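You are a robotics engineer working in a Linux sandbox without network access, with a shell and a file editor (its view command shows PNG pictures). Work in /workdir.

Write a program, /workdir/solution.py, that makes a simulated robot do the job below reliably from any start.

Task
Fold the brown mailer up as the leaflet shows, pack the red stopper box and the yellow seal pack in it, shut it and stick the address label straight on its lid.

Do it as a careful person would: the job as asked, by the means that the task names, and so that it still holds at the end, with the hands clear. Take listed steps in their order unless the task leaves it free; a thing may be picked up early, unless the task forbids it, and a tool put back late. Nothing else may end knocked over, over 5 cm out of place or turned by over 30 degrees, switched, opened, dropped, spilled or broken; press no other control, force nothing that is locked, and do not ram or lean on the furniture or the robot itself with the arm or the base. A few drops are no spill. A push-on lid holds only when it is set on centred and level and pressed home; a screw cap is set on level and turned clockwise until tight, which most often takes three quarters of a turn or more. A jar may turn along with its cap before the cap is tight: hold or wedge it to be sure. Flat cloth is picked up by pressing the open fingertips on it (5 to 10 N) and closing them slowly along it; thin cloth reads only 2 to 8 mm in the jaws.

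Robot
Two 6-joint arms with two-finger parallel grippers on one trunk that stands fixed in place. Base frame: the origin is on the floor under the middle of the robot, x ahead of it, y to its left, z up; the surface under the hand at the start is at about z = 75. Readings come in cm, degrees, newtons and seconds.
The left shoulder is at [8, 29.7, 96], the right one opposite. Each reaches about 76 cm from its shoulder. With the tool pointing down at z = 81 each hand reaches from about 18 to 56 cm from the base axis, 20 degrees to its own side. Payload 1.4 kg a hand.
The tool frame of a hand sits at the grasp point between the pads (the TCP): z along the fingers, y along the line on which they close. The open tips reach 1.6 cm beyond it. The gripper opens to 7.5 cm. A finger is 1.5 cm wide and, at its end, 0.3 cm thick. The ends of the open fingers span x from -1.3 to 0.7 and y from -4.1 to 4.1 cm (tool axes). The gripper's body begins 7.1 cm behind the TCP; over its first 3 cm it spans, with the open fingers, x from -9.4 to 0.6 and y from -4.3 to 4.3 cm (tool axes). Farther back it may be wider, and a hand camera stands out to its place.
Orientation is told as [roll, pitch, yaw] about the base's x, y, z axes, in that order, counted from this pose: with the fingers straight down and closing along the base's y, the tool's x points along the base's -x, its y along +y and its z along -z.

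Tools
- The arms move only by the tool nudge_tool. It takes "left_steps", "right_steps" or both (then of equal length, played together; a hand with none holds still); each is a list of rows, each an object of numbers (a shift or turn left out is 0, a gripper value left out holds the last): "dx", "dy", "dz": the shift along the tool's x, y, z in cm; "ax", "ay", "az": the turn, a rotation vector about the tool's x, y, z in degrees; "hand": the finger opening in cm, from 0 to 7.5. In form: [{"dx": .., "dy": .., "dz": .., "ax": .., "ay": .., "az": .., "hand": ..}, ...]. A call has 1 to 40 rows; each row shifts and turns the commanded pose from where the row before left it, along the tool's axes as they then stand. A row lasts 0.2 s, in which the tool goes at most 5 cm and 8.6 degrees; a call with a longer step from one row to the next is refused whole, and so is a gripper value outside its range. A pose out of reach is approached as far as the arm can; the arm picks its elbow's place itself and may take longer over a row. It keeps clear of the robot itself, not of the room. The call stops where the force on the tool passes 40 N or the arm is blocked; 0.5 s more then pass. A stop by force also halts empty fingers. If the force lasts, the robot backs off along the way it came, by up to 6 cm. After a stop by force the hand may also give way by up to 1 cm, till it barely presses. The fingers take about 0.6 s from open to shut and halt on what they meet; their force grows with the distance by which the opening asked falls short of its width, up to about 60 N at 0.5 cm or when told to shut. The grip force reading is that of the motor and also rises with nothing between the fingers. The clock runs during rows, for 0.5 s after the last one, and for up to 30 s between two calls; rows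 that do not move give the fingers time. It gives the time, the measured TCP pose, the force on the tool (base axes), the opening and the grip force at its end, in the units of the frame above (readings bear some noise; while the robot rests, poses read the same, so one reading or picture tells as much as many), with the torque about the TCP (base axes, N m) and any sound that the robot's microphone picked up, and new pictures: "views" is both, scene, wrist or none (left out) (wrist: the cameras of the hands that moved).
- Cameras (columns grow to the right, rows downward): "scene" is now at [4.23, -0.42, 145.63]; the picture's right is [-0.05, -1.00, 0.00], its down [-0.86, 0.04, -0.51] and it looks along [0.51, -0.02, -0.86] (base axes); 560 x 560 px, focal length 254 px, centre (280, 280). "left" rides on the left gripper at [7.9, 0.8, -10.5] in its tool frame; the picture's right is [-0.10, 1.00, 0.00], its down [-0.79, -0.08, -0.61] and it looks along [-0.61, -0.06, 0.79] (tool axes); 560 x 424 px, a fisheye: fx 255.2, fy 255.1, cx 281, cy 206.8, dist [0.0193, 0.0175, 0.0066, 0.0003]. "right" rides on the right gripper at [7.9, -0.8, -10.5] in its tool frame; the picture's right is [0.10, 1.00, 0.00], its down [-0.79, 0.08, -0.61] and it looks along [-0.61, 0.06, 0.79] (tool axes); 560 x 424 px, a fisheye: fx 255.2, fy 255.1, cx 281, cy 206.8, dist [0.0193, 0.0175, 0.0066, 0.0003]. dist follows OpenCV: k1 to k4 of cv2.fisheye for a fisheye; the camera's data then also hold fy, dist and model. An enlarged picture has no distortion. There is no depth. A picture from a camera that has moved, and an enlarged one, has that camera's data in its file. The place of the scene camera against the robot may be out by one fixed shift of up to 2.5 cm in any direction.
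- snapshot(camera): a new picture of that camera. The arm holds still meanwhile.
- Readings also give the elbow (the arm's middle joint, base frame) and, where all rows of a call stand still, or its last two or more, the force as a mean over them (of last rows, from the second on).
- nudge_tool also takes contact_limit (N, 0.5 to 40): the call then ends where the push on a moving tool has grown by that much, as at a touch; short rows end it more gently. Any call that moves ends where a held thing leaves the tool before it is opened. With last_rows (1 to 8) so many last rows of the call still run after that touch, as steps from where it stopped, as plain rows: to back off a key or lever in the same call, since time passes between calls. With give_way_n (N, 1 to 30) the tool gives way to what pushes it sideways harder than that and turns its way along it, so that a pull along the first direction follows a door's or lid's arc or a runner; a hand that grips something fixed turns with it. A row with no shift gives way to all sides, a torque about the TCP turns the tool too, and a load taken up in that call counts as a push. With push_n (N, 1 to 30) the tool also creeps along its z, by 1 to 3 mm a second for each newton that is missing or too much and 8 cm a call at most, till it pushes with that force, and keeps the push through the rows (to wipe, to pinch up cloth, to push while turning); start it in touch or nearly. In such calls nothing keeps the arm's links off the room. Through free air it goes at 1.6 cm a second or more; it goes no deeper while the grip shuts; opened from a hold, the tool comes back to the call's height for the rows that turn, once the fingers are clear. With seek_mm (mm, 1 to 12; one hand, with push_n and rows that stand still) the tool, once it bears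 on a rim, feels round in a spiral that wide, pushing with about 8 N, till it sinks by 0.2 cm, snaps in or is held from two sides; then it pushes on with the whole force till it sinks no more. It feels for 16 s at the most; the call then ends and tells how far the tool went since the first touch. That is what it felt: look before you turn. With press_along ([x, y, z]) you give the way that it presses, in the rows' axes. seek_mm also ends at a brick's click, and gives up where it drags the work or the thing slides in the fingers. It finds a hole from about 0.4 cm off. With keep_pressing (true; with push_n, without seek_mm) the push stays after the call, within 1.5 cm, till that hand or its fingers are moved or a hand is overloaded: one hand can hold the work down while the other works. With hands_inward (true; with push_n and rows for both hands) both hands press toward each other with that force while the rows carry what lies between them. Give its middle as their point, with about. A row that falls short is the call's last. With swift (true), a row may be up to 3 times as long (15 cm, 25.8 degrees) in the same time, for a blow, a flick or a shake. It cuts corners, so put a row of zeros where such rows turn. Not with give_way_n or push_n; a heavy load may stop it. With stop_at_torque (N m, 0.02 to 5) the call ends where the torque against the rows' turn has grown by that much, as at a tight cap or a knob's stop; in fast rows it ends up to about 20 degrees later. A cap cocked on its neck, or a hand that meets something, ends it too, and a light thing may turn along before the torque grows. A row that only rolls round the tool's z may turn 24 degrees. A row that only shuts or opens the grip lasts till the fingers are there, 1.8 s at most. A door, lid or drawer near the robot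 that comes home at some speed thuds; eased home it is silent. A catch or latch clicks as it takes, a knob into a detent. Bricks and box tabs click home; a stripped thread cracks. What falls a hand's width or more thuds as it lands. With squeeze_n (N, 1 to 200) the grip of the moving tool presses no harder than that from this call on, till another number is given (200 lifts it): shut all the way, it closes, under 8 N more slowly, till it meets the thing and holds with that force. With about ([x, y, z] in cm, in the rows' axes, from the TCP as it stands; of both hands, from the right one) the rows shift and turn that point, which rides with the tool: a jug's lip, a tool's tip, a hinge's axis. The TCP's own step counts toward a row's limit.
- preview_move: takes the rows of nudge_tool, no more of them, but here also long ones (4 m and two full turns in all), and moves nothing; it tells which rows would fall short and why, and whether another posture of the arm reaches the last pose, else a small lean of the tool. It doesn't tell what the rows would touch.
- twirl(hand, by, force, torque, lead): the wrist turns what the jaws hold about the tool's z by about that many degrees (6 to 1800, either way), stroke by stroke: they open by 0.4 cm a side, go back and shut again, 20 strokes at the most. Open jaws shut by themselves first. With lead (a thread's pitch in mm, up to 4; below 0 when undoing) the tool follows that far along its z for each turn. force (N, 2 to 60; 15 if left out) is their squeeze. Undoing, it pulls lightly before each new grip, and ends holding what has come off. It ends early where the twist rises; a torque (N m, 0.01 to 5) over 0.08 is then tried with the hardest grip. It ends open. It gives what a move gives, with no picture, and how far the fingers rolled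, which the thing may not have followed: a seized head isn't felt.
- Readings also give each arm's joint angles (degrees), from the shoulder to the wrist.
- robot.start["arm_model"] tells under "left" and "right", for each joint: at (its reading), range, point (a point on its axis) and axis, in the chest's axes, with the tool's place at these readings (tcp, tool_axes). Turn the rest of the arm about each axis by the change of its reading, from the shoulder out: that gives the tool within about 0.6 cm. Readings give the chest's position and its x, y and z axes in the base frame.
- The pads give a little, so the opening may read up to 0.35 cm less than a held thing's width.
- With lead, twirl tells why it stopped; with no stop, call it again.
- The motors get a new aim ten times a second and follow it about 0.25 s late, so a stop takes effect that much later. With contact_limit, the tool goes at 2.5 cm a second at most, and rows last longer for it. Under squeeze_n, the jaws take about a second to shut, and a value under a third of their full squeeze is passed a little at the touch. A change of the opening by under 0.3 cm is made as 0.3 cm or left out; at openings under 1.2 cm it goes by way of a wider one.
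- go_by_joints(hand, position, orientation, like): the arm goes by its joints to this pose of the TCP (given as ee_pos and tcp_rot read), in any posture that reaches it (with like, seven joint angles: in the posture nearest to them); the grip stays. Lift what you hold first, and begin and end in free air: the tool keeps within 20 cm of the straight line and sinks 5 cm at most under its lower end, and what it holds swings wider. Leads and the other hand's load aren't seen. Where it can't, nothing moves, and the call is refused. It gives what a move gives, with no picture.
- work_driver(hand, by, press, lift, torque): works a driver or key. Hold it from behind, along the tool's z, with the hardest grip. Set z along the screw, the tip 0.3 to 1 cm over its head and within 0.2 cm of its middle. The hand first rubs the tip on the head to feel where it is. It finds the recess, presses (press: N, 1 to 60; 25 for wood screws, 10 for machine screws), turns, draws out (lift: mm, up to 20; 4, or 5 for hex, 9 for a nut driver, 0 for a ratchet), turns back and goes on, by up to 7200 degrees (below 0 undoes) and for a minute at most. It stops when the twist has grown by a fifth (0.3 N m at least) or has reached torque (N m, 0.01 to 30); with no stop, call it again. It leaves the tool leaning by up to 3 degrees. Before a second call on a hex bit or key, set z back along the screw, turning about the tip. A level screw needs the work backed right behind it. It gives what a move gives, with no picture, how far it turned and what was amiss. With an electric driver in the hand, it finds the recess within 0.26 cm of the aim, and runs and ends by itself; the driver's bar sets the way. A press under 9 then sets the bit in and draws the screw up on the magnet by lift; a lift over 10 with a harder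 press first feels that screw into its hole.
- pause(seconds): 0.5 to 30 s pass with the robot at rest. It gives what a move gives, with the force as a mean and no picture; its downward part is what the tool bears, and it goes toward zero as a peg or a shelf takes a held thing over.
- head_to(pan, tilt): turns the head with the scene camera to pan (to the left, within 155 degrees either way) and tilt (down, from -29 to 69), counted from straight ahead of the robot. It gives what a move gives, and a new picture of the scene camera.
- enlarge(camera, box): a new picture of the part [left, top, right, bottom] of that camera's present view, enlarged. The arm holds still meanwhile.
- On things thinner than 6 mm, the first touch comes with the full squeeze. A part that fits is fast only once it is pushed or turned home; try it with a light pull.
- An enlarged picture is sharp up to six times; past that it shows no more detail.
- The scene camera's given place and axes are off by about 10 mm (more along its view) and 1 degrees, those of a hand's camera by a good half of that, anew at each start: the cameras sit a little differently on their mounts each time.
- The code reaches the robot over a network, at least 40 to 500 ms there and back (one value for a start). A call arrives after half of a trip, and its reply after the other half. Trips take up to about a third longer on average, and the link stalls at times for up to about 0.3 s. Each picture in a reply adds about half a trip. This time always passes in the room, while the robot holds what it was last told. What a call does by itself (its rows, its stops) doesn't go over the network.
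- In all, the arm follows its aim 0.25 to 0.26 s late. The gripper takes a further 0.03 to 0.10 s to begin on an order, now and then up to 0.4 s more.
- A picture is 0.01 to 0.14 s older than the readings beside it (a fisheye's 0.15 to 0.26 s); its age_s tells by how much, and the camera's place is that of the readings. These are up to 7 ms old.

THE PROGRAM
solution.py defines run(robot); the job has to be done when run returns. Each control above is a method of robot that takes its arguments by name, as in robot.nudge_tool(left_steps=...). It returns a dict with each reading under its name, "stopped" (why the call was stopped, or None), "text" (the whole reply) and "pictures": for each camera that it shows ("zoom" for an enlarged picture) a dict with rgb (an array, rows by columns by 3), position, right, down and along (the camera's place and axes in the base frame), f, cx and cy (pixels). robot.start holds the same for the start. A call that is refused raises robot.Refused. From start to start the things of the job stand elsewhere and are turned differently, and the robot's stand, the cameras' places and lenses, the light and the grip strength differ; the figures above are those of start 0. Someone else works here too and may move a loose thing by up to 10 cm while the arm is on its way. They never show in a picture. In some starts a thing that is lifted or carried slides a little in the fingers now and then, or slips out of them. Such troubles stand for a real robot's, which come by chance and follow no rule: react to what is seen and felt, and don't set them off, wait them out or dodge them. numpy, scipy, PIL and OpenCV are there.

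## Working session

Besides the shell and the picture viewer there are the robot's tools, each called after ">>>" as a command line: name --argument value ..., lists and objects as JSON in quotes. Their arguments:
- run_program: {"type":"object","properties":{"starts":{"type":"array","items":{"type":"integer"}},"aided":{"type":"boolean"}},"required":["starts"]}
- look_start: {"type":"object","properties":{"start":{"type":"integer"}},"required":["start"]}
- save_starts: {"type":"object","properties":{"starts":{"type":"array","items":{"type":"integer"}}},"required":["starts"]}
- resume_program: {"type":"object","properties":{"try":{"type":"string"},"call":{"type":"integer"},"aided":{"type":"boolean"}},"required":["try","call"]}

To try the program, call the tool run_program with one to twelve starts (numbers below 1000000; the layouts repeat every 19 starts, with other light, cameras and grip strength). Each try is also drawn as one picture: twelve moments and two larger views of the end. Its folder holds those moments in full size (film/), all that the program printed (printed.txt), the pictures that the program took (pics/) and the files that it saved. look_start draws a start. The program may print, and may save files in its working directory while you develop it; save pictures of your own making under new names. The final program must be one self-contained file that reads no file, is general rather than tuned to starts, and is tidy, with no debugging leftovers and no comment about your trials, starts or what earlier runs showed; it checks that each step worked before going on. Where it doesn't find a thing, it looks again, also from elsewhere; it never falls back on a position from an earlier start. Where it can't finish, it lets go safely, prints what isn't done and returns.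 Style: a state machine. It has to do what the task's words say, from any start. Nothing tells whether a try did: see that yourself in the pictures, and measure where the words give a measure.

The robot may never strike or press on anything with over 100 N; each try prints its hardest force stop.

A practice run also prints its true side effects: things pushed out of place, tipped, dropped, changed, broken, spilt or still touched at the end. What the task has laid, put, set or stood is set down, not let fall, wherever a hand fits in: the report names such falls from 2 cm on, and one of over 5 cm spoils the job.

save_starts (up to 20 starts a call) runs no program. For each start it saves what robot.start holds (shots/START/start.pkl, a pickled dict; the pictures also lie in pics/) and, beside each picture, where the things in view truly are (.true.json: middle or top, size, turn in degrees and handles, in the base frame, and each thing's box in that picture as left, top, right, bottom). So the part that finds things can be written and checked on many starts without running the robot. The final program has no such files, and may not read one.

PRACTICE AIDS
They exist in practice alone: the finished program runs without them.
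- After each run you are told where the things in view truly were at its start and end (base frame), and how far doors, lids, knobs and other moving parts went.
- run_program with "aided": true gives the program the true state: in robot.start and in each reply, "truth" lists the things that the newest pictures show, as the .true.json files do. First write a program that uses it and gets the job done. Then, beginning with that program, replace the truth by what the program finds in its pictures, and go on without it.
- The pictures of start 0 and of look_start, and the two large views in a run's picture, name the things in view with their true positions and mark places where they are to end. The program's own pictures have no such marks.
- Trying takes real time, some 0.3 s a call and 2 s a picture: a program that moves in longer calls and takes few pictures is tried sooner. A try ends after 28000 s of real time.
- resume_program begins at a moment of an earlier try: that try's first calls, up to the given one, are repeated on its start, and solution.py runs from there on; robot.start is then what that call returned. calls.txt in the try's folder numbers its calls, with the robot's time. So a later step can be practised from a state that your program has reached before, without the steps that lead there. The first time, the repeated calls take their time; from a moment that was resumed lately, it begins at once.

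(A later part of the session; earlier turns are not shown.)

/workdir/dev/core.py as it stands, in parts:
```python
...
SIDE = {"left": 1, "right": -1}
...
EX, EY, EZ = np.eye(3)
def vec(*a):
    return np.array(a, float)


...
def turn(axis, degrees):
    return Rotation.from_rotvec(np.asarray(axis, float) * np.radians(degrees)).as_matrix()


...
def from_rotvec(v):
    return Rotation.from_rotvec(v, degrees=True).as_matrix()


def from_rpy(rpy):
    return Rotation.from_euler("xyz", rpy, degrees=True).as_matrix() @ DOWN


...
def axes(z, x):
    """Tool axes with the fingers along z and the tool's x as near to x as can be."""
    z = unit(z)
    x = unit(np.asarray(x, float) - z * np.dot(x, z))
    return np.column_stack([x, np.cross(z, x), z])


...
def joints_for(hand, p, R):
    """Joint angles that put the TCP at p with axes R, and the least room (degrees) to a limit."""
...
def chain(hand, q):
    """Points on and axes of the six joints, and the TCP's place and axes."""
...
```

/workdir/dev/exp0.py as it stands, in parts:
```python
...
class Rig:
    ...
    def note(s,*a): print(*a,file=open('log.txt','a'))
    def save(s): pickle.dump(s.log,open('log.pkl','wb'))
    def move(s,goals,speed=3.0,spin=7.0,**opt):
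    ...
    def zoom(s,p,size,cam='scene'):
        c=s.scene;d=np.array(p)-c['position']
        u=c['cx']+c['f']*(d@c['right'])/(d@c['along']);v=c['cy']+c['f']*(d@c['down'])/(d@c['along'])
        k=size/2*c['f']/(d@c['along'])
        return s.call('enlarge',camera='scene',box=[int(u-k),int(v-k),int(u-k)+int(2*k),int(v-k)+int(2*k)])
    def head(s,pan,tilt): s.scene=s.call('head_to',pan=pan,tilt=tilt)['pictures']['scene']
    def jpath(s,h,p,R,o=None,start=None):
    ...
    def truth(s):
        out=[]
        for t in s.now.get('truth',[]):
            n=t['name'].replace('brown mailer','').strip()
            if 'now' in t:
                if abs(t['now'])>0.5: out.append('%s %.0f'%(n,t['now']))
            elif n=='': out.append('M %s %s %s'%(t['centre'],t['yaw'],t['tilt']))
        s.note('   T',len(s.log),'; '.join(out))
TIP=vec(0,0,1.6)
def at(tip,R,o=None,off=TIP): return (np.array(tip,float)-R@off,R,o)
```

```bash
cd /workdir; for s in 16 35; do echo $s; cat runs/011_start$s/log.txt | cut -c1-130; done
```

```text
16
2 right t 3.6 at [ 42.88 -11.72  88.79] err [-0.22 -0.04  0.09] [-0.3  0.1 -0.2] F [-4.2, -0.4, 0.0] o 0.0 room 33
3 right t 5.3 at [ 43.11 -11.59  78.38] err [0.01 0.09 0.18] [-0.2 -0.3 -0.1] F [-1.8, -0.6, 1.3] o 0.0 room 52
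4 right t 8.2 at [ 43.23 -11.61  76.55] err [0.13 0.07 3.85] [ 2.9  1.1 -0.9] F [-4.7, -7.5, 16.8] o 0.0 room 55
5 left t 9.9 at [34.53 13.39 88.94] err [ 0.03 -0.09  0.27] [ 0.  -0.3  0.2] F [0.3, 0.1, 0.9] o 0.0 room 36
6 left t 11.6 at [34.62 13.43 78.33] err [ 0.12 -0.05  0.26] [ 0.1 -0.3  0.2] F [0.7, -1.2, 1.8] o 0.0 room 57
7 left t 15.3 at [34.59 12.46 76.5 ] err [0.09 3.18 0.73] [5.9 0.1 0.3] F [0.0, 9.3, 8.7] o 0.0 room 56
8 left t 18.0 at [34.07  9.52 79.89] err [-0.43  0.69 -0.48] [ 1.7  0.7 -0.4] F [-0.2, 0.7, -0.6] o 0.0 room 52
   T 9 M [43.1, -3.4, 75.1] -90.0 0; left front ear 5
10 left t 19.9 at [34.46 14.26 80.17] err [-0.04  0.03 -0.2 ] [0.4 0.2 0.2] F [2.0, -1.6, -1.0] o 0.0 room 53
   T 11 M [43.1, -3.4, 75.1] -90.0 0; left front ear 5
12 left t 22.8 at [34.4  12.66 77.09] err [-0.1   0.18  0.12] [0.1 0.  0. ] F [-0.3, 0.9, 0.8] o 0.0 room 60
13 left t 25.3 at [34.42 11.48 79.16] err [-0.08  3.2  -0.8 ] [6.4 0.2 0.2] F [1.1, 6.9, 0.7] o 0.0 room 51
   T 14 M [43.1, -3.4, 75.1] -90.0 0; left front ear 25
15 left t 28.4 at [34.19 13.09 77.56] err [-0.31  0.21 -0.25] [0.8 0.7 0.2] F [0.8, -0.9, -1.5] o 0.0 room 58
   T 16 M [43.1, -3.4, 75.1] -90.0 0; left front ear 6
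17 left t 32.6 at [34.48  6.41 80.55] err [-0.02  0.03  0.08] [-0.5 -0.1 -0. ] F [-0.4, 1.0, -0.8] o 0.0 room 52
   T 18 M [43.1, -3.4, 75.1] -90.0 0; left front ear 6
19 left t 35.7 at [34.57 12.53 78.66] err [ 0.07 -0.05 -0.26] [0.2 0.  0.2] F [1.7, -1.3, -1.6] o 0.0 room 56
   T 20 M [43.1, -3.4, 75.1] -90.0 0; left front ear 6
21 left t 39.8 at [34.38  4.83 80.22] err [-0.12  0.05  0.11] [-0.4  0.1 -0.1] F [-2.6, 2.8, 0.5] o 0.0 room 52
   T 22 M [43.1, -3.4, 75.1] -90.0 0; left front ear 6
23 left t 42.8 at [34.59 12.11 79.59] err [ 0.09 -0.08 -0.21] [0.2 0.  0.2] F [-0.2, -0.6, -1.2] o 0.0 room 54
   T 24 M [43.1, -3.4, 75.1] -90.0 0; left front ear 6
25 left t 47.0 at [34.32  3.57 79.2 ] err [-0.18  0.1   0.09] [-0.3  0.3  0. ] F [-1.2, 0.8, -0.7] o 0.0 room 53
   T 26 M [43.1, -3.4, 75.1] -90.0 0; left front ear 6
   T 28 M [43.1, -3.3, 75.1] -90.0 0; left front ear 6
29 left t 57.5 at [34.49 11.56 80.4 ] err [-0.01 -0.12 -0.21] [0.2 0.  0.2] F [-1.5, 0.9, 0.5] o 0.0 room 53
   T 30 M [43.1, -3.3, 75.1] -90.0 0; left front ear 6
31 left t 61.6 at [34.29  2.76 77.83] err [-0.21  0.05  0.18] [-0.3  0.3  0. ] F [-2.3, 0.6, 0.4] o 0.0 room 55
   T 32 M [43.1, -3.3, 75.1] -90.0 0; left front ear 6
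33 left t 65.7 at [34.63 10.98 81.1 ] err [ 0.13 -0.07 -0.23] [ 0.2 -0.1  0.2] F [0.5, -1.2, -0.6] o 0.0 room 51
   T 34 M [43.1, -3.3, 75.1] -90.0 0; left front ear 6
   T 36 M [43.1, -3.3, 75.1] -90.0 0; left front ear 6
35
2 right t 3.0 at [ 40.99 -13.3   88.9 ] err [-0.01  0.12  0.34] [-0.3 -0.2 -0.1] F [-2.7, 0.3, -0.4] o 0.0 room 40
3 right t 4.4 at [ 40.97 -13.39  78.15] err [-0.03  0.03  0.09] [-0.3  0.  -0.1] F [-0.5, 0.5, 1.1] o 0.0 room 54
4 right t 6.9 at [ 40.95 -13.33  76.4 ] err [-0.05  0.09  3.84] [ 4.5  2.  -1.2] F [-6.3, -8.4, 17.6] o 0.0 room 49
5 left t 11.7 at [27.87  2.79 88.96] err [-0.3  -0.21  0.28] [-0.4  0.  -0.3] F [0.3, -0.5, -0.1] o 0.0 room 35
6 left t 13.1 at [27.97  2.88 78.12] err [-0.2  -0.12  0.04] [-0.4  0.  -0. ] F [-0.2, 1.0, 1.0] o 0.0 room 57
7 left t 16.5 at [29.71  2.95 75.83] err [-2.66 -0.05  0.05] [ 0.2  4.7 -0.7] F [-6.1, -0.4, 1.7] o 0.0 room 55
8 left t 19.3 at [32.47  2.91 80.51] err [-0.54 -0.09 -0.57] [-0.2  1.  -0.1] F [0.0, -0.1, -0.8] o 0.0 room 49
   T 9 M [43.1, -3.4, 75.1] -90.0 0
10 left t 20.3 at [27.4   3.04 80.82] err [-0.21  0.04 -0.26] [ 0.2  0.4 -0.2] F [1.0, -0.6, -0.3] o 0.0 room 51
   T 11 M [43.1, -3.4, 75.1] -90.0 0
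12 left t 22.6 at [28.99  2.85 77.08] err [-0.18 -0.15  0.1 ] [-0.3 -0.1  0. ] F [-1.2, 1.5, 0.7] o 0.0 room 58
13 left t 24.8 at [33.87  3.17 80.89] err [-0.2   0.17 -0.29] [ 0.5 -0.1  0.1] F [-0.8, -0.3, 0.4] o 0.0 room 48
   T 14 M [43.1, -3.4, 75.1] -90.0 0
15 left t 27.1 at [28.72  3.   77.96] err [-0.07  0.   -0.1 ] [ 0.2  0.3 -0.2] F [0.8, -0.8, -0.2] o 0.0 room 56
   T 16 M [43.1, -3.4, 75.1] -90.0 0
17 left t 30.4 at [36.5   3.01 81.96] err [-0.17  0.01  0.08] [ 0.1 -0.4 -0. ] F [-1.9, 1.7, -0.4] o 0.0 room 45
   T 18 M [43.1, -3.3, 75.1] -90.0 0
19 left t 32.6 at [29.02  2.97 79.19] err [-0.13 -0.03 -0.22] [-0.1  0.2 -0.2] F [0.9, -2.1, -0.7] o 0.0 room 54
   T 20 M [43.1, -3.3, 75.1] -90.0 0
21 left t 35.9 at [38.7   3.02 81.62] err [-0.17  0.02  0.23] [ 0.  -0.4  0.1] F [-2.3, 2.2, -0.2] o 0.0 room 44
   T 22 M [43.1, -3.3, 75.1] -90.0 0
23 left t 39.2 at [29.54  2.8  80.27] err [-0.09 -0.2  -0.2 ] [-0.1  0.2 -0.2] F [0.4, 1.0, -0.7] o 0.0 room 52
   T 24 M [43.2, -3.3, 75.1] -90.0 0
25 left t 43.5 at [40.44  3.   80.24] err [-0.22  0.    0.22] [ 0.3 -0.3  0.1] F [-3.0, 2.4, 0.3] o 0.0 room 44
   T 26 M [43.2, -3.3, 75.1] -90.0 0
   T 28 M [43.2, -3.3, 75.1] -90.0 0
29 left t 53.4 at [30.12  2.87 81.16] err [-0.14 -0.13 -0.29] [-0.1  0.2 -0.1] F [3.0, -2.7, -0.4] o 0.0 room 50
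   T 30 M [43.2, -3.3, 75.1] -90.0 0
31 left t 57.7 at [41.44  2.99 78.19] err [-0.25 -0.01  0.17] [ 0.3 -0.3 -0. ] F [-1.1, 0.5, 0.2] o 0.0 room 46
   T 32 M [43.2, -3.2, 75.1] -90.0 0
33 left t 61.0 at [31.04  2.87 82.26] err [ 0.02 -0.13 -0.07] [-0.2  0.1 -0.2] F [1.1, -1.2, -0.6] o 0.0 room 47
   T 34 M [43.2, -3.2, 75.1] -90.0 0
   T 36 M [43.2, -3.2, 75.1] -91.0 0
```

```bash
cd /workdir/dev
cat > fitk.py <<'E'
from core import *
import pickle,glob
D={h:[] for h in SIDE}
for f in glob.glob('../runs/01[01]_*/log.pkl')+glob.glob('../runs/006*/log.pkl'):
    L=pickle.load(open(f,'rb'));n=f.split('start')[1].split('/')[0]
    if '010_start16' in f: L=L[:15]
    st=pickle.load(open(f'../shots/{n}/start.pkl','rb'))
    cmd={h:[np.array(st[h+'_ee_pos']),from_rpy(st[h+'_tcp_rot'])] for h in SIDE}
    for name,k,r,_ in L:
        if name!='nudge_tool': continue
        for h in SIDE:
            for row in k.get(h+'_steps',[]):
                p,R=cmd[h];cmd[h]=[p+R@[row[a] for a in('dx','dy','dz')],R@from_rotvec([row[a] for a in('ax','ay','az')])]
            q=np.delete(r[h+'_joint angles'],2);qc,_=joints_for(h,*cmd[h])
            P,A,p,R=chain(h,q)
            tau=np.cross(A,(p-P)/100)@np.array(r[h+'_ft_force'])+A@np.array(r[h+'_moment'])
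            D[h].append(np.r_[q-qc,tau])
for h in SIDE:
    d=np.array(D[h])
    for j in range(6):
        x,y=np.radians(d[:,j]),d[:,6+j];k=np.polyfit(x,y,1)
        print(h,j,np.round(k,2),'res',np.round(np.std(y-np.polyval(k,x)),2),'range',np.round(np.percentile(d[:,j],[0,20,50,80,100]),2))
E
python3 fitk.py
```

```text
left 0 [68.44 -0.11] res 0.28 range [-2.83 -0.17 -0.03  0.16  1.69]
left 1 [ 4.821e+01 -2.000e-02] res 0.44 range [-1.91 -1.13 -0.04  0.32  0.82]
left 2 [ 6.022e+01 -6.000e-02] res 0.44 range [-0.74 -0.26  0.02  0.44  1.08]
left 3 [14.09  0.03] res 0.34 range [-0.49 -0.19  0.15  1.19  4.66]
left 4 [11.67 -0.04] res 0.13 range [-3.49  0.02  0.35  1.13  7.4 ]
left 5 [ 9.82 -0.01] res 0.05 range [-2.58 -0.22 -0.02  0.25  1.31]
right 0 [70.84 -0.1 ] res 0.3 range [-3.04 -1.54 -0.9  -0.43  0.26]
right 1 [ 6.97e+01 -1.00e-02] res 0.6 range [-4.51 -4.34 -4.26 -3.02  0.43]
right 2 [ 7.651e+01 -6.000e-02] res 0.39 range [-1.82 -1.   -0.73 -0.38  0.68]
right 3 [10.72  0.26] res 0.28 range [-0.42  4.07  5.29  5.61  5.81]
right 4 [ 1.209e+01 -1.000e-02] res 0.12 range [-5.32 -3.63 -2.91  0.22  2.44]
right 5 [ 6.61 -0.  ] res 0.06 range [-0.4   0.13  0.28  0.44  0.54]
```

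>>> save_starts --starts '[33,52,71,90,109]'

```text
shots/33: start.pkl, pics/000_scene.true.json, pics/000_right.true.json, pics/000_left.true.json
shots/52: start.pkl, pics/000_scene.true.json, pics/000_right.true.json, pics/000_left.true.json
shots/71: start.pkl, pics/000_scene.true.json, pics/000_right.true.json, pics/000_left.true.json
shots/90: start.pkl, pics/000_scene.true.json, pics/000_right.true.json, pics/000_left.true.json
shots/109: start.pkl, pics/000_scene.true.json, pics/000_right.true.json, pics/000_left.true.json
```

```bash
cd /workdir/dev && cat >> core.py <<'E'


STIFFNESS = vec(80, 80, 80, 10, 10, 10)


def pushing(hand, p, R, force, point):
    """The pose to ask for, so that the soft arm stands at (p, R) and pushes with force at point."""
    q, _ = joints_for(hand, p, R)
    points, dirs, p0, R0 = chain(hand, q)
    torque = np.cross(dirs, (point - points) / 100) @ force
    _, _, p1, R1 = chain(hand, q + np.degrees(torque / STIFFNESS))
    return p + p1 - p0, R1 @ R0.T @ R
E
cat >> exp0.py <<'E'
def push(h,tip,R,F,o=None,off=TIP):
    p,R=pushing(h,np.array(tip,float)-R@off,R,np.array(F,float),np.array(tip,float));return p,R,o
def frame(g):
    th={t['name'].replace('brown mailer','').strip():t for t in g.now['truth']}
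    m=th[''];a=m['yaw']+90
    return vec(*m['centre'][:2],75.0),turn(EZ,a)
def best(h,p,Rs): return max(Rs,key=lambda R:joints_for(h,p-R@TIP,R)[1])
E
python3 -c "
import pickle
print({pickle.load(open(f'../shots/{s}/start.pkl','rb'))['pictures']['scene']['f']:i for i,s in enumerate((14,33,52,71,90,109))})"
cat > e2.py <<'E'
def lift(g,h,H,out,L,face,lean,follow,Fr,Ft,angles,speed=0.6):
    ax=np.cross(out,EZ)   # panel turns about ax
    e=H+out*L
    if face=='edge': R0=axes(-EZ,-out);off=TIP+vec(.6,0,0);o=0
    else:
        R0=best(h,e,[turn(ax,-lean)@axes(-EZ,s*ax) for s in (1,-1)]);R0=turn(ax,lean)@R0
        s=np.sign(R0[:,1]@out);o=7.5 if face=='pad' else 0
        off=TIP+vec(0,s*3.75 if o else -s*.25,0)
    R0=turn(ax,-lean)@R0
    g.note('-----',h,face,L,'lean',lean,'follow',follow,Fr,Ft)
    g.move({h:g.jpath(h,*at(e+out*1.3+EZ*9,R0,o,off))+[at(e+out*1.3+EZ*1.2,R0,o,off)]})
    g.move({h:[push(h,e+out*1.3-EZ*.12,R0,-3*EZ,o,off),push(h,e-EZ*.12,R0,-3*EZ-out*Fr,o,off)]},speed=0.5)
    a0=0
    for a in angles:
        W=[]
        for b in np.linspace(a0,a,4)[1:]:
            T=turn(ax,b);W.append(push(h,H+T@out*L+EZ*.4,turn(ax,b*follow)@R0,T@(-out*Fr+EZ*Ft),o,off))
        g.move({h:W},speed=speed);a0=a
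        g.zoom(e,16);g.truth()
    T=turn(ax,a)
    g.move({h:[at(H+T@out*(L+1.5),R0,o,off),at(e+out*2+EZ*11,R0,o,off)]})
    g.zoom(e,16);g.truth()
def hold(g,h,c,R):
    g.move({h:g.jpath(h,*at(c+EZ*12,R,0))+[at(c+EZ*1.5,R,0)]})
    g.move({h:[push(h,c,R,-15*EZ,0)]},speed=0.6)
def run(robot):
    V=FP[robot.start['pictures']['scene']['f']]
    g=Rig(robot)
    g.head(0,65)
    c,M=frame(g);u,v=M[:,0],M[:,1]
    B=lambda a,b,z=0.12:c+M@vec(a,b,z)
    hold(g,'right',B(3,-7,.25),M@from_rpy([25,0,0]))
    if V==0:
        lift(g,'left',B(0,9.83),v,14.5,'edge',0,0,4,.7,(8,16,25))
        lift(g,'left',B(9,9.48),v,5.6,'outer',10,1,6,1,(20,40))
        lift(g,'left',B(-6.15,5),-u,7,'outer',10,1,8,2,(15,30,45))
    if V==1:
        lift(g,'left',B(0,9.83),v,14.5,'pad',3,0,4,.7,(8,16,25))
        lift(g,'left',B(9,9.48),v,5.6,'edge',0,0.7,6,1,(20,40))
        lift(g,'left',B(-6.15,5),-u,7,'pad',5,.7,8,2,(15,30,45))
    if V==2:
        lift(g,'left',B(0,9.83),v,14.5,'outer',8,1,6,.7,(8,16,25))
        lift(g,'left',B(9,9.48),v,5.6,'pad',5,0.7,6,1,(20,40))
        lift(g,'left',B(-6.15,5),-u,7,'outer',0,.5,8,2,(15,30,45))
    g.save()
E
python3 -c "
import pickle
print('FP=',{pickle.load(open(f'../shots/{s}/start.pkl','rb'))['pictures']['scene']['f']:i for i,s in enumerate((14,33,52,71,90,109))})" > fp.py
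cat core.py exp0.py fp.py e2.py > ../solution.py
```

```text
{249.3: 0, 235.1: 1, 271.9: 2, 221.0: 3, 253.5: 4, 250.4: 5}
```

>>> run_program --starts '[14,33,52]' --aided true

```text
start 14: the program ran to its end; ended at 54 s after 31 calls; force stops 0; side effects: sp mailer is still touched; picture: runs/013_start14/film.png
truly, at the start (base frame, cm): brown mailer middle [29.6, -0.4, 75.1], turned -97.0 degrees; red stopper box middle [35.9, 31.1, 76.4], turned 163.0 degrees; brown mailer inside top [29.9, -0.5, 75.3], turned -97.0 degrees; yellow seal pack middle [49.7, 22.2, 75.9], turned 112.0 degrees; address label middle [53.0, -27.5, 82.5], turned -96.0 degrees; brown mailer left inner wall middle [32.2, 20.5, 75.1], turned to 0.0 degrees (shut 90.0, open 0.0); brown mailer right outer wall middle [27.9, -13.7, 75.1], turned to 0.0 degrees (shut 90.0, open 0.0); brown mailer left wall top middle [31.7, 16.7, 75.1], turned to 0.0 degrees (shut 90.0, open 0.0); brown mailer right back ear middle [37.5, -13.8, 75.1], turned to 0.0 degrees (shut 90.0, open 0.0); brown mailer right wall top middle [27.4, -17.6, 75.1], turned to 0.0 degrees (shut 90.0, open 0.0); brown mailer left outer wall middle [31.2, 12.8, 75.1], turned to 0.0 degrees (shut 90.0, open 0.0); brown mailer left back ear middle [40.6, 10.5, 75.1], turned to 0.0 degrees (shut 90.0, open 0.0); brown mailer right inner wall middle [26.9, -21.4, 75.1], turned to 0.0 degrees (shut 90.0, open 0.0); brown mailer right front ear middle [18.5, -11.4, 75.1], turned to -0.0 degrees (shut 90.0, open 0.0); brown mailer back wall middle [39.2, -1.7, 75.1], turned to -0.0 degrees (shut 90.0, open 0.0); brown mailer left front ear middle [21.6, 12.9, 75.1], turned to -0.0 degrees (shut 90.0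, open 0.0)
truly, at the end (base frame, cm): brown mailer middle [29.6, -0.4, 75.1], turned -97.0 degrees; red stopper box middle [35.9, 31.1, 76.4], turned 163.0 degrees; brown mailer inside top [30.0, -0.5, 75.3], turned -97.0 degrees; yellow seal pack middle [49.7, 22.2, 75.9], turned 112.0 degrees; address label middle [53.0, -27.5, 82.5], turned -96.0 degrees; brown mailer right outer wall middle [27.9, -13.7, 75.1], turned to 0.0 degrees (shut 90.0, open 0.0); brown mailer right back ear middle [37.5, -13.8, 75.2], turned to 0.0 degrees (shut 90.0, open 0.0); brown mailer front wall middle [20.0, 0.8, 75.2], turned to 0.0 degrees (shut 90.0, open 0.0); brown mailer left front ear middle [21.6, 12.9, 75.2], turned to -0.0 degrees (shut 90.0, open 0.0); brown mailer right wall top middle [27.4, -17.6, 75.2], turned to -0.0 degrees (shut 90.0, open 0.0); brown mailer back wall middle [39.2, -1.7, 75.1], turned to 0.0 degrees (shut 90.0, open 0.0); brown mailer right front ear middle [18.5, -11.4, 75.2], turned to 0.0 degrees (shut 90.0, open 0.0); brown mailer right inner wall middle [26.9, -21.4, 75.2], turned to -0.0 degrees (shut 90.0, open 0.0); brown mailer left outer wall middle [31.2, 12.9, 75.2], turned to 0.2 degrees (shut 90.0, open 0.0); brown mailer right lid wing middle [47.3, -14.1, 75.1], turned to 0.0 degrees (shut 90.0, open 0.0); brown mailer left wall top middle [31.7, 16.7, 75.2], turned to 1.0 degrees (shut 90.0, open 0.0)
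truly, parts that move: brown mailer left inner wall turns from 90 (shut) to 0 (open) degrees: 0 at the start, 0 to 0.8 on the way, 0.8 at the end; brown mailer right outer wall turns from 90 (shut) to 0 (open) degrees: 0 at the start, 0 to 0 on the way, 0 at the end; brown mailer left wall top turns from 90 (shut) to 0 (open) degrees: 0 at the start, 0 to 1 on the way, 1 at the end; brown mailer right back ear turns from 90 (shut) to 0 (open) degrees: 0 at the start, 0 to 0 on the way, 0 at the end; brown mailer right wall top turns from 90 (shut) to 0 (open) degrees: 0 at the start, 0 to 0 on the way, -0 at the end; brown mailer left outer wall turns from 90 (shut) to 0 (open) degrees: 0 at the start, 0 to 0.2 on the way, 0.2 at the end; brown mailer left back ear turns from 90 (shut) to 0 (open) degrees: 0 at the start, 0 to 0 on the way, 0 at the end; brown mailer right inner wall turns from 90 (shut) to 0 (open) degrees: 0 at the start, 0 to 0 on the way, -0 at the end
STOPPED 22 None ["row 14 (row 14: the arm would meet the robot's body; short by 1.6 cm and 7.0 degrees)"]
STOPPED 23 None ["row 1 (row 1: the arm would meet the robot's body; short by 0.4 cm and 0.0 degrees)"]
STOPPED 24 None ["row 4 (row 4: the arm would meet the robot's body; short by 0.6 cm and 1.0 degrees)"]
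STOPPED 30 None ["row 5 (row 5: the arm would meet the robot's body; short by 1.5 cm and 7.0 degrees)"]

start 33: the program ran to its end; ended at 50 s after 31 calls; force stops 0; side effects: sp mailer is still touched; picture: runs/013_start33/film.png
truly, at the start (base frame, cm): brown mailer middle [29.6, -0.4, 75.1], turned -97.0 degrees; red stopper box middle [35.9, 31.1, 76.4], turned 163.0 degrees; brown mailer inside top [29.9, -0.5, 75.3], turned -97.0 degrees; yellow seal pack middle [49.7, 22.2, 75.9], turned 112.0 degrees; address label middle [53.0, -27.5, 82.5], turned -96.0 degrees; brown mailer left outer wall middle [31.2, 12.8, 75.1], turned to 0.0 degrees (shut 90.0, open 0.0); brown mailer left wall top middle [31.7, 16.7, 75.1], turned to 0.0 degrees (shut 90.0, open 0.0); brown mailer left inner wall middle [32.2, 20.5, 75.1], turned to 0.0 degrees (shut 90.0, open 0.0); brown mailer left front ear middle [21.6, 12.9, 75.1], turned to -0.0 degrees (shut 90.0, open 0.0); brown mailer left back ear middle [40.6, 10.5, 75.1], turned to 0.0 degrees (shut 90.0, open 0.0); brown mailer front wall middle [20.0, 0.8, 75.1], turned to 0.0 degrees (shut 90.0, open 0.0); brown mailer right outer wall middle [27.9, -13.7, 75.1], turned to 0.0 degrees (shut 90.0, open 0.0); brown mailer back wall middle [39.2, -1.7, 75.1], turned to -0.0 degrees (shut 90.0, open 0.0); brown mailer right front ear middle [18.5, -11.4, 75.1], turned to -0.0 degrees (shut 90.0, open 0.0); brown mailer right wall top middle [27.4, -17.6, 75.1], turned to 0.0 degrees (shut 90.0, open 0.0); brown mailer right inner wall middle [26.9, -21.4, 75.1], turned to 0.0 degrees (shut 90.0, open 0.0)
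truly, at the end (base frame, cm): brown mailer middle [29.6, -0.4, 75.1], turned -97.0 degrees; red stopper box middle [35.9, 31.1, 76.4], turned 163.0 degrees; brown mailer inside top [30.0, -0.5, 75.3], turned -97.0 degrees; yellow seal pack middle [49.7, 22.2, 75.9], turned 112.0 degrees; address label middle [53.0, -27.5, 82.5], turned -96.0 degrees; brown mailer right outer wall middle [27.9, -13.7, 75.2], turned to 0.0 degrees (shut 90.0, open 0.0); brown mailer right back ear middle [37.5, -13.8, 75.2], turned to 0.0 degrees (shut 90.0, open 0.0); brown mailer front wall middle [20.0, 0.8, 75.2], turned to 0.0 degrees (shut 90.0, open 0.0); brown mailer right wall top middle [27.4, -17.6, 75.2], turned to -0.0 degrees (shut 90.0, open 0.0); brown mailer left front ear middle [21.6, 12.9, 75.2], turned to -0.0 degrees (shut 90.0, open 0.0); brown mailer back wall middle [39.2, -1.7, 75.2], turned to 0.0 degrees (shut 90.0, open 0.0); brown mailer left outer wall middle [31.2, 12.9, 75.2], turned to 0.6 degrees (shut 90.0, open 0.0); brown mailer right front ear middle [18.5, -11.4, 75.2], turned to 0.0 degrees (shut 90.0, open 0.0); brown mailer right inner wall middle [26.9, -21.4, 75.2], turned to -0.0 degrees (shut 90.0, open 0.0); brown mailer left wall top middle [31.7, 16.7, 75.2], turned to 0.2 degrees (shut 90.0, open 0.0); brown mailer right lid wing middle [47.3, -14.1, 75.2], turned to 0.0 degrees (shut 90.0, open 0.0)
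truly, parts that move: brown mailer left outer wall turns from 90 (shut) to 0 (open) degrees: 0 at the start, 0 to 8.5 on the way, 0.6 at the end; brown mailer left wall top turns from 90 (shut) to 0 (open) degrees: 0 at the start, 0 to 8.3 on the way, 0.2 at the end; brown mailer left inner wall turns from 90 (shut) to 0 (open) degrees: 0 at the start, 0 to 7.8 on the way, 0.3 at the end; brown mailer left front ear turns from 90 (shut) to 0 (open) degrees: -0 at the start, -0 to -0 on the way, -0 at the end; brown mailer left back ear turns from 90 (shut) to 0 (open) degrees: 0 at the start, 0 to 0.4 on the way, 0.4 at the end; brown mailer front wall turns from 90 (shut) to 0 (open) degrees: 0 at the start, 0 to 0 on the way, 0 at the end; brown mailer right outer wall turns from 90 (shut) to 0 (open) degrees: 0 at the start, 0 to 0 on the way, 0 at the end; brown mailer back wall turns from 90 (shut) to 0 (open) degrees: -0 at the start, -0 to -0 on the way, 0 at the end
STOPPED 22 stopped in row 26 (left hand): the arm was blocked (arm near the robot's body); the commanded pose is now the measured one []
STOPPED 23 None ["row 2 (row 2: the arm would meet the robot's body; short by 0.3 cm and 1.0 degrees)"]
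STOPPED 24 None ["row 11 (row 11: the arm would meet the robot's body; short by 0.5 cm and 1.0 degrees)"]
STOPPED 30 None ["row 3 (row 3: the arm would meet the robot's body; short by 1.4 cm and 4.0 degrees)"]

start 52: the program ran to its end; ended at 45 s after 31 calls; force stops 0; side effects: sp mailer is still touched; picture: runs/013_start52/film.png
truly, at the start (base frame, cm): brown mailer middle [29.6, -0.4, 75.1], turned -97.0 degrees; red stopper box middle [35.9, 31.1, 76.4], turned 163.0 degrees; brown mailer inside top [29.9, -0.5, 75.3], turned -97.0 degrees; yellow seal pack middle [49.7, 22.2, 75.9], turned 112.0 degrees; address label middle [53.0, -27.5, 82.5], turned -96.0 degrees; brown mailer left inner wall middle [32.2, 20.5, 75.1], turned to 0.0 degrees (shut 90.0, open 0.0); brown mailer left wall top middle [31.7, 16.7, 75.1], turned to 0.0 degrees (shut 90.0, open 0.0); brown mailer right outer wall middle [27.9, -13.7, 75.1], turned to 0.0 degrees (shut 90.0, open 0.0); brown mailer right back ear middle [37.5, -13.8, 75.1], turned to 0.0 degrees (shut 90.0, open 0.0); brown mailer left outer wall middle [31.2, 12.8, 75.1], turned to 0.0 degrees (shut 90.0, open 0.0); brown mailer right wall top middle [27.4, -17.6, 75.1], turned to 0.0 degrees (shut 90.0, open 0.0); brown mailer back wall middle [39.2, -1.7, 75.1], turned to -0.0 degrees (shut 90.0, open 0.0); brown mailer right inner wall middle [26.9, -21.4, 75.1], turned to 0.0 degrees (shut 90.0, open 0.0); brown mailer right front ear middle [18.5, -11.4, 75.1], turned to -0.0 degrees (shut 90.0, open 0.0); brown mailer left back ear middle [40.6, 10.5, 75.1], turned to 0.0 degrees (shut 90.0, open 0.0); brown mailer left front ear middle [21.6, 12.9, 75.1], turned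 to -0.0 degrees (shut 90.0, open 0.0)
truly, at the end (base frame, cm): brown mailer middle [29.6, -0.4, 75.1], turned -97.0 degrees; red stopper box middle [35.9, 31.1, 76.4], turned 163.0 degrees; brown mailer inside top [30.0, -0.5, 75.3], turned -97.0 degrees; yellow seal pack middle [49.7, 22.2, 75.9], turned 112.0 degrees; address label middle [53.0, -27.5, 82.5], turned -96.0 degrees; brown mailer right outer wall middle [27.9, -13.7, 75.1], turned to 0.0 degrees (shut 90.0, open 0.0); brown mailer right back ear middle [37.5, -13.8, 75.2], turned to 0.0 degrees (shut 90.0, open 0.0); brown mailer front wall middle [20.0, 0.8, 75.2], turned to 0.0 degrees (shut 90.0, open 0.0); brown mailer right wall top middle [27.4, -17.6, 75.2], turned to -0.0 degrees (shut 90.0, open 0.0); brown mailer left front ear middle [21.6, 12.9, 75.2], turned to -0.0 degrees (shut 90.0, open 0.0); brown mailer back wall middle [39.2, -1.7, 75.1], turned to 0.0 degrees (shut 90.0, open 0.0); brown mailer right inner wall middle [26.9, -21.4, 75.2], turned to -0.0 degrees (shut 90.0, open 0.0); brown mailer right front ear middle [18.5, -11.4, 75.2], turned to 0.0 degrees (shut 90.0, open 0.0); brown mailer left outer wall middle [31.2, 12.9, 75.2], turned to 0.5 degrees (shut 90.0, open 0.0); brown mailer right lid wing middle [47.3, -14.1, 75.1], turned to 0.0 degrees (shut 90.0, open 0.0); brown mailer left wall top middle [31.7, 16.7, 75.2], turned to -0.5 degrees (shut 90.0, open 0.0)
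truly, parts that move: brown mailer left inner wall turns from 90 (shut) to 0 (open) degrees: 0 at the start, -0.5 to 6.8 on the way, -0.4 at the end; brown mailer left wall top turns from 90 (shut) to 0 (open) degrees: 0 at the start, -0.5 to 7 on the way, -0.5 at the end; brown mailer right outer wall turns from 90 (shut) to 0 (open) degrees: 0 at the start, 0 to 0 on the way, 0 at the end; brown mailer right back ear turns from 90 (shut) to 0 (open) degrees: 0 at the start, 0 to 0 on the way, 0 at the end; brown mailer left outer wall turns from 90 (shut) to 0 (open) degrees: 0 at the start, 0 to 2.5 on the way, 0.5 at the end; brown mailer right wall top turns from 90 (shut) to 0 (open) degrees: 0 at the start, 0 to 0 on the way, -0 at the end; brown mailer back wall turns from 90 (shut) to 0 (open) degrees: -0 at the start, -0 to -0 on the way, 0 at the end; brown mailer right inner wall turns from 90 (shut) to 0 (open) degrees: 0 at the start, 0 to 0 on the way, -0 at the end
STOPPED 22 None ["row 11 (row 11: the arm would meet the robot's body; short by 0.5 cm and 2.0 degrees)"]
STOPPED 23 None ["row 12 (row 12: the arm would meet the robot's body; short by 0.5 cm and 1.0 degrees)"]
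STOPPED 24 None ["row 5 (row 5: the arm would meet the robot's body; short by 0.3 cm and 1.0 degrees)"]
STOPPED 30 None ["row 3 (row 3: the arm would meet the robot's body; short by 0.8 cm and 2.0 degrees)"]
```

```bash
cd /workdir; for s in 14 33 52; do echo $s; cat runs/013_start$s/log.txt | sed -E 's/ t [0-9.]+ at//; s/ o [0-9.]+ room/ r/; s/  +/ /g'; done
```

```text
14
2 right [31.64 -8.22 78.37] err [-0. 0.16 0.17] [-0.3 -0.5 0.2] F [0.8, 0.8, 1.9] r 49
3 right [31.06 -9.2 76.81] err [1.52 2.48 3.26] [ 7.2 -2. -0.1] F [-0.8, -2.8, 19.6] r 48
----- left edge 14.5 lean 0 follow 0 4 0.7
4 left [32.96 25.6 78.09] err [ 0.16 -0.03 0.17] [-0.1 -0.1 -0.4] F [-0.2, 0.5, 0.8] r 35
5 left [32.29 24.43 76.52] err [ 0.46 1.36 -0.01] [ 2.7 -0.8 1. ] F [0.9, 4.5, 3.5] r 32
6 left [32.11 22.91 79.21] err [-0.12 0.28 -0.28] [ 0.6 0.2 -0.2] F [-0.1, 0.4, -1.1] r 32
 T 7 M [29.6, -0.4, 75.1] -97.0 0; left inner wall 1; left wall top 1
8 left [32.04 22.5 81.13] err [-0.1 0.23 -0.26] [ 0.4 0.3 -0.1] F [0.5, 0.4, -0.9] r 31
 T 9 M [29.6, -0.4, 75.1] -97.0 0; left inner wall 1; left wall top 1
10 left [31.84 21.74 83.22] err [-0.2 0.15 -0.2 ] [ 0.2 0. -0.2] F [-0.3, -0.2, -0.7] r 30
 T 11 M [29.6, -0.4, 75.1] -97.0 0; left inner wall 1; left wall top 1
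12 left [32.76 26.3 87.51] err [-0.12 -0.03 -0.21] [-0.2 0.1 -0.1] F [-0.2, -0.9, -0.9] r 37
 T 13 M [29.6, -0.4, 75.1] -97.0 0; left inner wall 1; left wall top 1
----- left outer 5.6 lean 10 follow 1 6 1
14 left [40.78 15.31 78.15] err [0.19 0.03 0.3 ] [ 0.2 -0.3 0.6] F [-0.9, -0.1, 1.6] r 47
15 left [40.38 13.52 76.47] err [ 0.21 2.2 -0. ] [ 3.7 -0.3 0.2] F [0.9, 4.9, 2.3] r 50
16 left [40.51 9.75 78.94] err [0.03 0.02 0.08] [ 0.2 -0.4 -0.4] F [-3.2, 2.0, 0.7] r 38
 T 17 M [29.6, -0.4, 75.1] -97.0 0; left wall top 1; left inner wall 1
18 left [40.36 8.34 79.32] err [0.09 0.01 0.2 ] [-0.5 -0.2 -0.2] F [2.1, -1.7, -0.6] r 20
 T 19 M [29.6, -0.4, 75.1] -97.0 0; left wall top 1
20 left [40.56 16.07 87.28] err [-0.12 0.09 -0.37] [ 0.6 0.3 -0. ] F [0.8, -1.6, -1.3] r 29
 T 21 M [29.6, -0.4, 75.1] -97.0 0; left wall top 1; left inner wall 1
----- left outer 7 lean 10 follow 1 8 2
22 left [17.01 6.27 85.78] err [0. 0. 0.] [0. 0. 0.] F [0.8, -2.7, -0.2] r 44
23 left [16.95 6.17 85.74] err [0. 0. 0.] [0. 0. 0.] F [0.5, -0.2, -0.1] r 44
24 left [17.49 5.76 84.43] err [0. 0. 0.] [0. 0. 0.] F [-0.9, 0.2, 0.0] r 49
 T 25 M [29.6, -0.4, 75.1] -97.0 0
26 left [23.09 4.01 79.86] err [ 0.14 0.17 -0.08] [ 0.1 -0.5 0.1] F [-1.3, 1.0, -0.2] r 45
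 T 27 M [29.6, -0.4, 75.1] -97.0 0; left wall top 1
28 left [24.47 4.06 79.75] err [ 0.17 0.09 -0.06] [ 0.1 -0.8 -0.1] F [0.6, -2.0, -1.2] r 28
 T 29 M [29.6, -0.4, 75.1] -97.0 0; left wall top 1
30 left [19.22 5.78 81.79] err [0. 0. 0.] [0. 0. 0.] F [-0.2, -1.0, 0.4] r 51
 T 31 M [29.6, -0.4, 75.1] -97.0 0; left wall top 1
33
2 right [31.79 -8.34 78.38] err [0.15 0.04 0.18] [-0.2 -0.3 0.1] F [-0.2, 0.0, 0.7] r 50
3 right [31.09 -9.27 76.79] err [1.55 2.41 3.24] [ 7.1 -2. -0. ] F [-1.4, -3.0, 18.7] r 49
----- left pad 14.5 lean 3 follow 0 4 0.7
4 left [32.37 21.43 78.35] err [0.09 0.02 0.24] [ 0.1 -0.1 0. ] F [-0.4, -0.7, 0.3] r 54
5 left [32.18 19.99 76.87] err [0.03 1.71 0.22] [ 3.8 -0.1 -0.3] F [-0.7, 3.7, 3.2] r 53
6 left [32.17 19.82 79.14] err [-0.02 1.63 -0.42] [ 3.9 0. -0.3] F [1.1, 2.7, -0.2] r 54
 T 7 M [29.6, -0.4, 75.1] -97.0 0; left inner wall 4; left wall top 4; left outer wall 5
8 left [32.12 19.33 81.05] err [-0.01 1.57 -0.42] [ 3.8 0. -0.3] F [0.5, 3.3, -1.3] r 50
 T 9 M [29.6, -0.4, 75.1] -97.0 0; left inner wall 8; left wall top 8; left outer wall 8
10 left [32.01 17.43 83.23] err [-0.03 0.44 -0.28] [ 0.8 0.2 -0.1] F [-0.2, -0.4, -1.0] r 46
 T 11 M [29.6, -0.4, 75.1] -97.0 0; left outer wall 1
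12 left [32.22 21.95 87.67] err [-0.14 -0.15 -0.24] [-0. 0.5 0. ] F [1.2, -0.1, -0.5] r 35
 T 13 M [29.6, -0.4, 75.1] -97.0 0; left outer wall 1
----- left edge 5.6 lean 0 follow 0.7 6 1
14 left [40.76 15.46 78.16] err [0.16 0.1 0.24] [-0.2 -0.3 0.1] F [0.4, -0.3, 1.1] r 19
15 left [39.96 13.71 76.56] err [ 0.11 2.13 -0.14] [3.7 0. 1.6] F [-0.1, 6.0, 2.2] r 17
16 left [40.39 10.26 79.35] err [ 0.01 0.15 -0.03] [-0.1 -0.2 -0.2] F [0.6, 0.6, -0.6] r 9
 T 17 M [29.6, -0.4, 75.1] -97.0 0; left outer wall 1
18 left [40.12 9.21 80.17] err [-0.04 0.3 0.08] [-1.2 0.5 -0.4] F [-1.1, 2.4, 0.5] r 1
 T 19 M [29.6, -0.4, 75.1] -97.0 0; left outer wall 1
20 left [40.62 16.34 87.18] err [-0.07 0.29 -0.54] [-0.4 0.5 -0.4] F [0.1, -0.7, -0.4] r 21
 T 21 M [29.6, -0.4, 75.1] -97.0 0; left outer wall 1
----- left pad 7 lean 5 follow 0.7 8 2
22 left [20.92 7.16 86.16] err [0. 0. 0.] [0. 0. 0.] F [0.5, -0.2, 0.4] r 41
23 left [20.92 7. 85.73] err [0. 0. 0.] [0. 0. 0.] F [1.4, -0.3, 1.2] r 43
24 left [23.67 4.67 81.17] err [0. 0. 0.] [0. 0. 0.] F [0.2, 0.6, 0.4] r 55
 T 25 M [29.6, -0.4, 75.2] -97.0 0; left outer wall 1
26 left [26.91 3.37 79.12] err [-0.02 0.02 -0.06] [ 0.2 -0.7 -0.2] F [-1.8, 1.5, 1.0] r 47
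 T 27 M [29.6, -0.4, 75.1] -97.0 0; left outer wall 1
28 left [27.94 3.49 78.68] err [-0.03 0.07 -0.04] [ 0.2 -0.6 -0.4] F [-3.0, 1.5, 0.9] r 35
 T 29 M [29.6, -0.4, 75.1] -97.0 0; left outer wall 1
30 left [22.92 5.38 81.94] err [0. 0. 0.] [0. 0. 0.] F [1.5, -3.0, -0.4] r 47
 T 31 M [29.6, -0.4, 75.1] -97.0 0; left outer wall 1
52
2 right [31.74 -8.29 78.54] err [0.1 0.09 0.34] [-0. -0.3 0.3] F [0.4, 0.7, 0.3] r 50
3 right [31.04 -9.31 76.78] err [1.5 2.37 3.23] [ 7. -1.9 -0. ] F [-2.1, -2.8, 20.8] r 49
----- left outer 14.5 lean 8 follow 1 6 0.7
4 left [32.88 25.58 78.2 ] err [0.1 0.07 0.33] [ 0.3 -0.4 -0.1] F [-1.2, -0.5, 1.7] r 53
5 left [32.75 24.09 76.52] err [ 0.55 2.12 -0.02] [ 4.8 -1.2 -0.5] F [3.3, 7.2, 1.8] r 52
6 left [32.74 23.56 79. ] err [ 0.27 2.24 -0.29] [ 5.3 -0.7 -0.5] F [1.6, 6.6, -0.4] r 54
 T 7 M [29.6, -0.4, 75.1] -97.0 0; left inner wall 7; left wall top 7; left outer wall 2
8 left [32.56 20.95 80.77] err [-0.07 0.38 -0.19] [ 1.1 0.1 -0.3] F [-0.8, -0.4, -0.2] r 50
 T 9 M [29.6, -0.4, 75.1] -97.0 0
10 left [32.67 19.52 82.6 ] err [-0.04 0.11 -0.06] [-0.1 -0.2 -0. ] F [0.5, -0.1, -0.2] r 43
 T 11 M [29.6, -0.4, 75.1] -97.0 0
12 left [32.76 26.16 87.56] err [-0.11 -0.04 -0.11] [ 0.3 0.5 -0.2] F [0.5, -0.1, -0.6] r 35
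 T 13 M [29.6, -0.4, 75.1] -97.0 0
----- left pad 5.6 lean 5 follow 0.7 6 1
14 left [40.05 11.11 78.48] err [-0.04 -0.08 0.24] [-0.3 -0.3 -0.1] F [-0.8, 0.6, 0.7] r 43
15 left [39.7 9.4 77.07] err [-0.19 2.75 0.17] [5.1 0.8 0.7] F [-1.0, 6.6, 2.0] r 45
16 left [39.62 8.58 78.37] err [-0.4 2.92 0.04] [ 5.7 1.4 -0.4] F [-2.4, 5.2, 1.0] r 33
 T 17 M [29.6, -0.4, 75.1] -97.0 0; left back ear 22
18 left [39.48 7.57 78.83] err [-0.37 2.89 0.93] [ 5.8 1.5 -0.8] F [-0.4, 5.3, 1.2] r 19
 T 19 M [29.6, -0.4, 75.1] -97.0 0; left back ear 38
20 left [39.87 11.97 87.76] err [-0.31 0.08 -0.28] [ 0.3 0.2 -0.1] F [1.8, -0.8, -0.3] r 26
 T 21 M [29.6, -0.4, 75.1] -97.0 0; left back ear 14
----- left outer 7 lean 0 follow 0.5 8 2
22 left [20.67 5.53 86.39] err [0. 0. 0.] [0. 0. 0.] F [1.0, 1.2, -0.3] r 37
23 left [18.39 5.77 81.92] err [0. 0. 0.] [0. 0. 0.] F [0.2, 0.1, 0.4] r 49
24 left [19.82 4.79 80.08] err [0. 0. 0.] [0. 0. 0.] F [0.0, 1.5, 1.7] r 53
 T 25 M [29.6, -0.4, 75.1] -97.0 0
26 left [22.65 3.94 80.17] err [-0.05 0.09 -0.12] [ 0.3 -0.2 -0.3] F [-1.6, 1.7, 0.7] r 48
 T 27 M [29.6, -0.4, 75.1] -97.0 0
28 left [23.83 3.92 80.78] err [-0.11 0.1 -0.06] [ 0.3 -0.2 -0.3] F [-2.6, 2.5, 0.7] r 39
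 T 29 M [29.6, -0.4, 75.1] -97.0 0
30 left [18.55 5.89 82.39] err [0. 0. 0.] [0. 0. 0.] F [1.0, 1.2, 0.2] r 46
 T 31 M [29.6, -0.4, 75.1] -97.0 0
```

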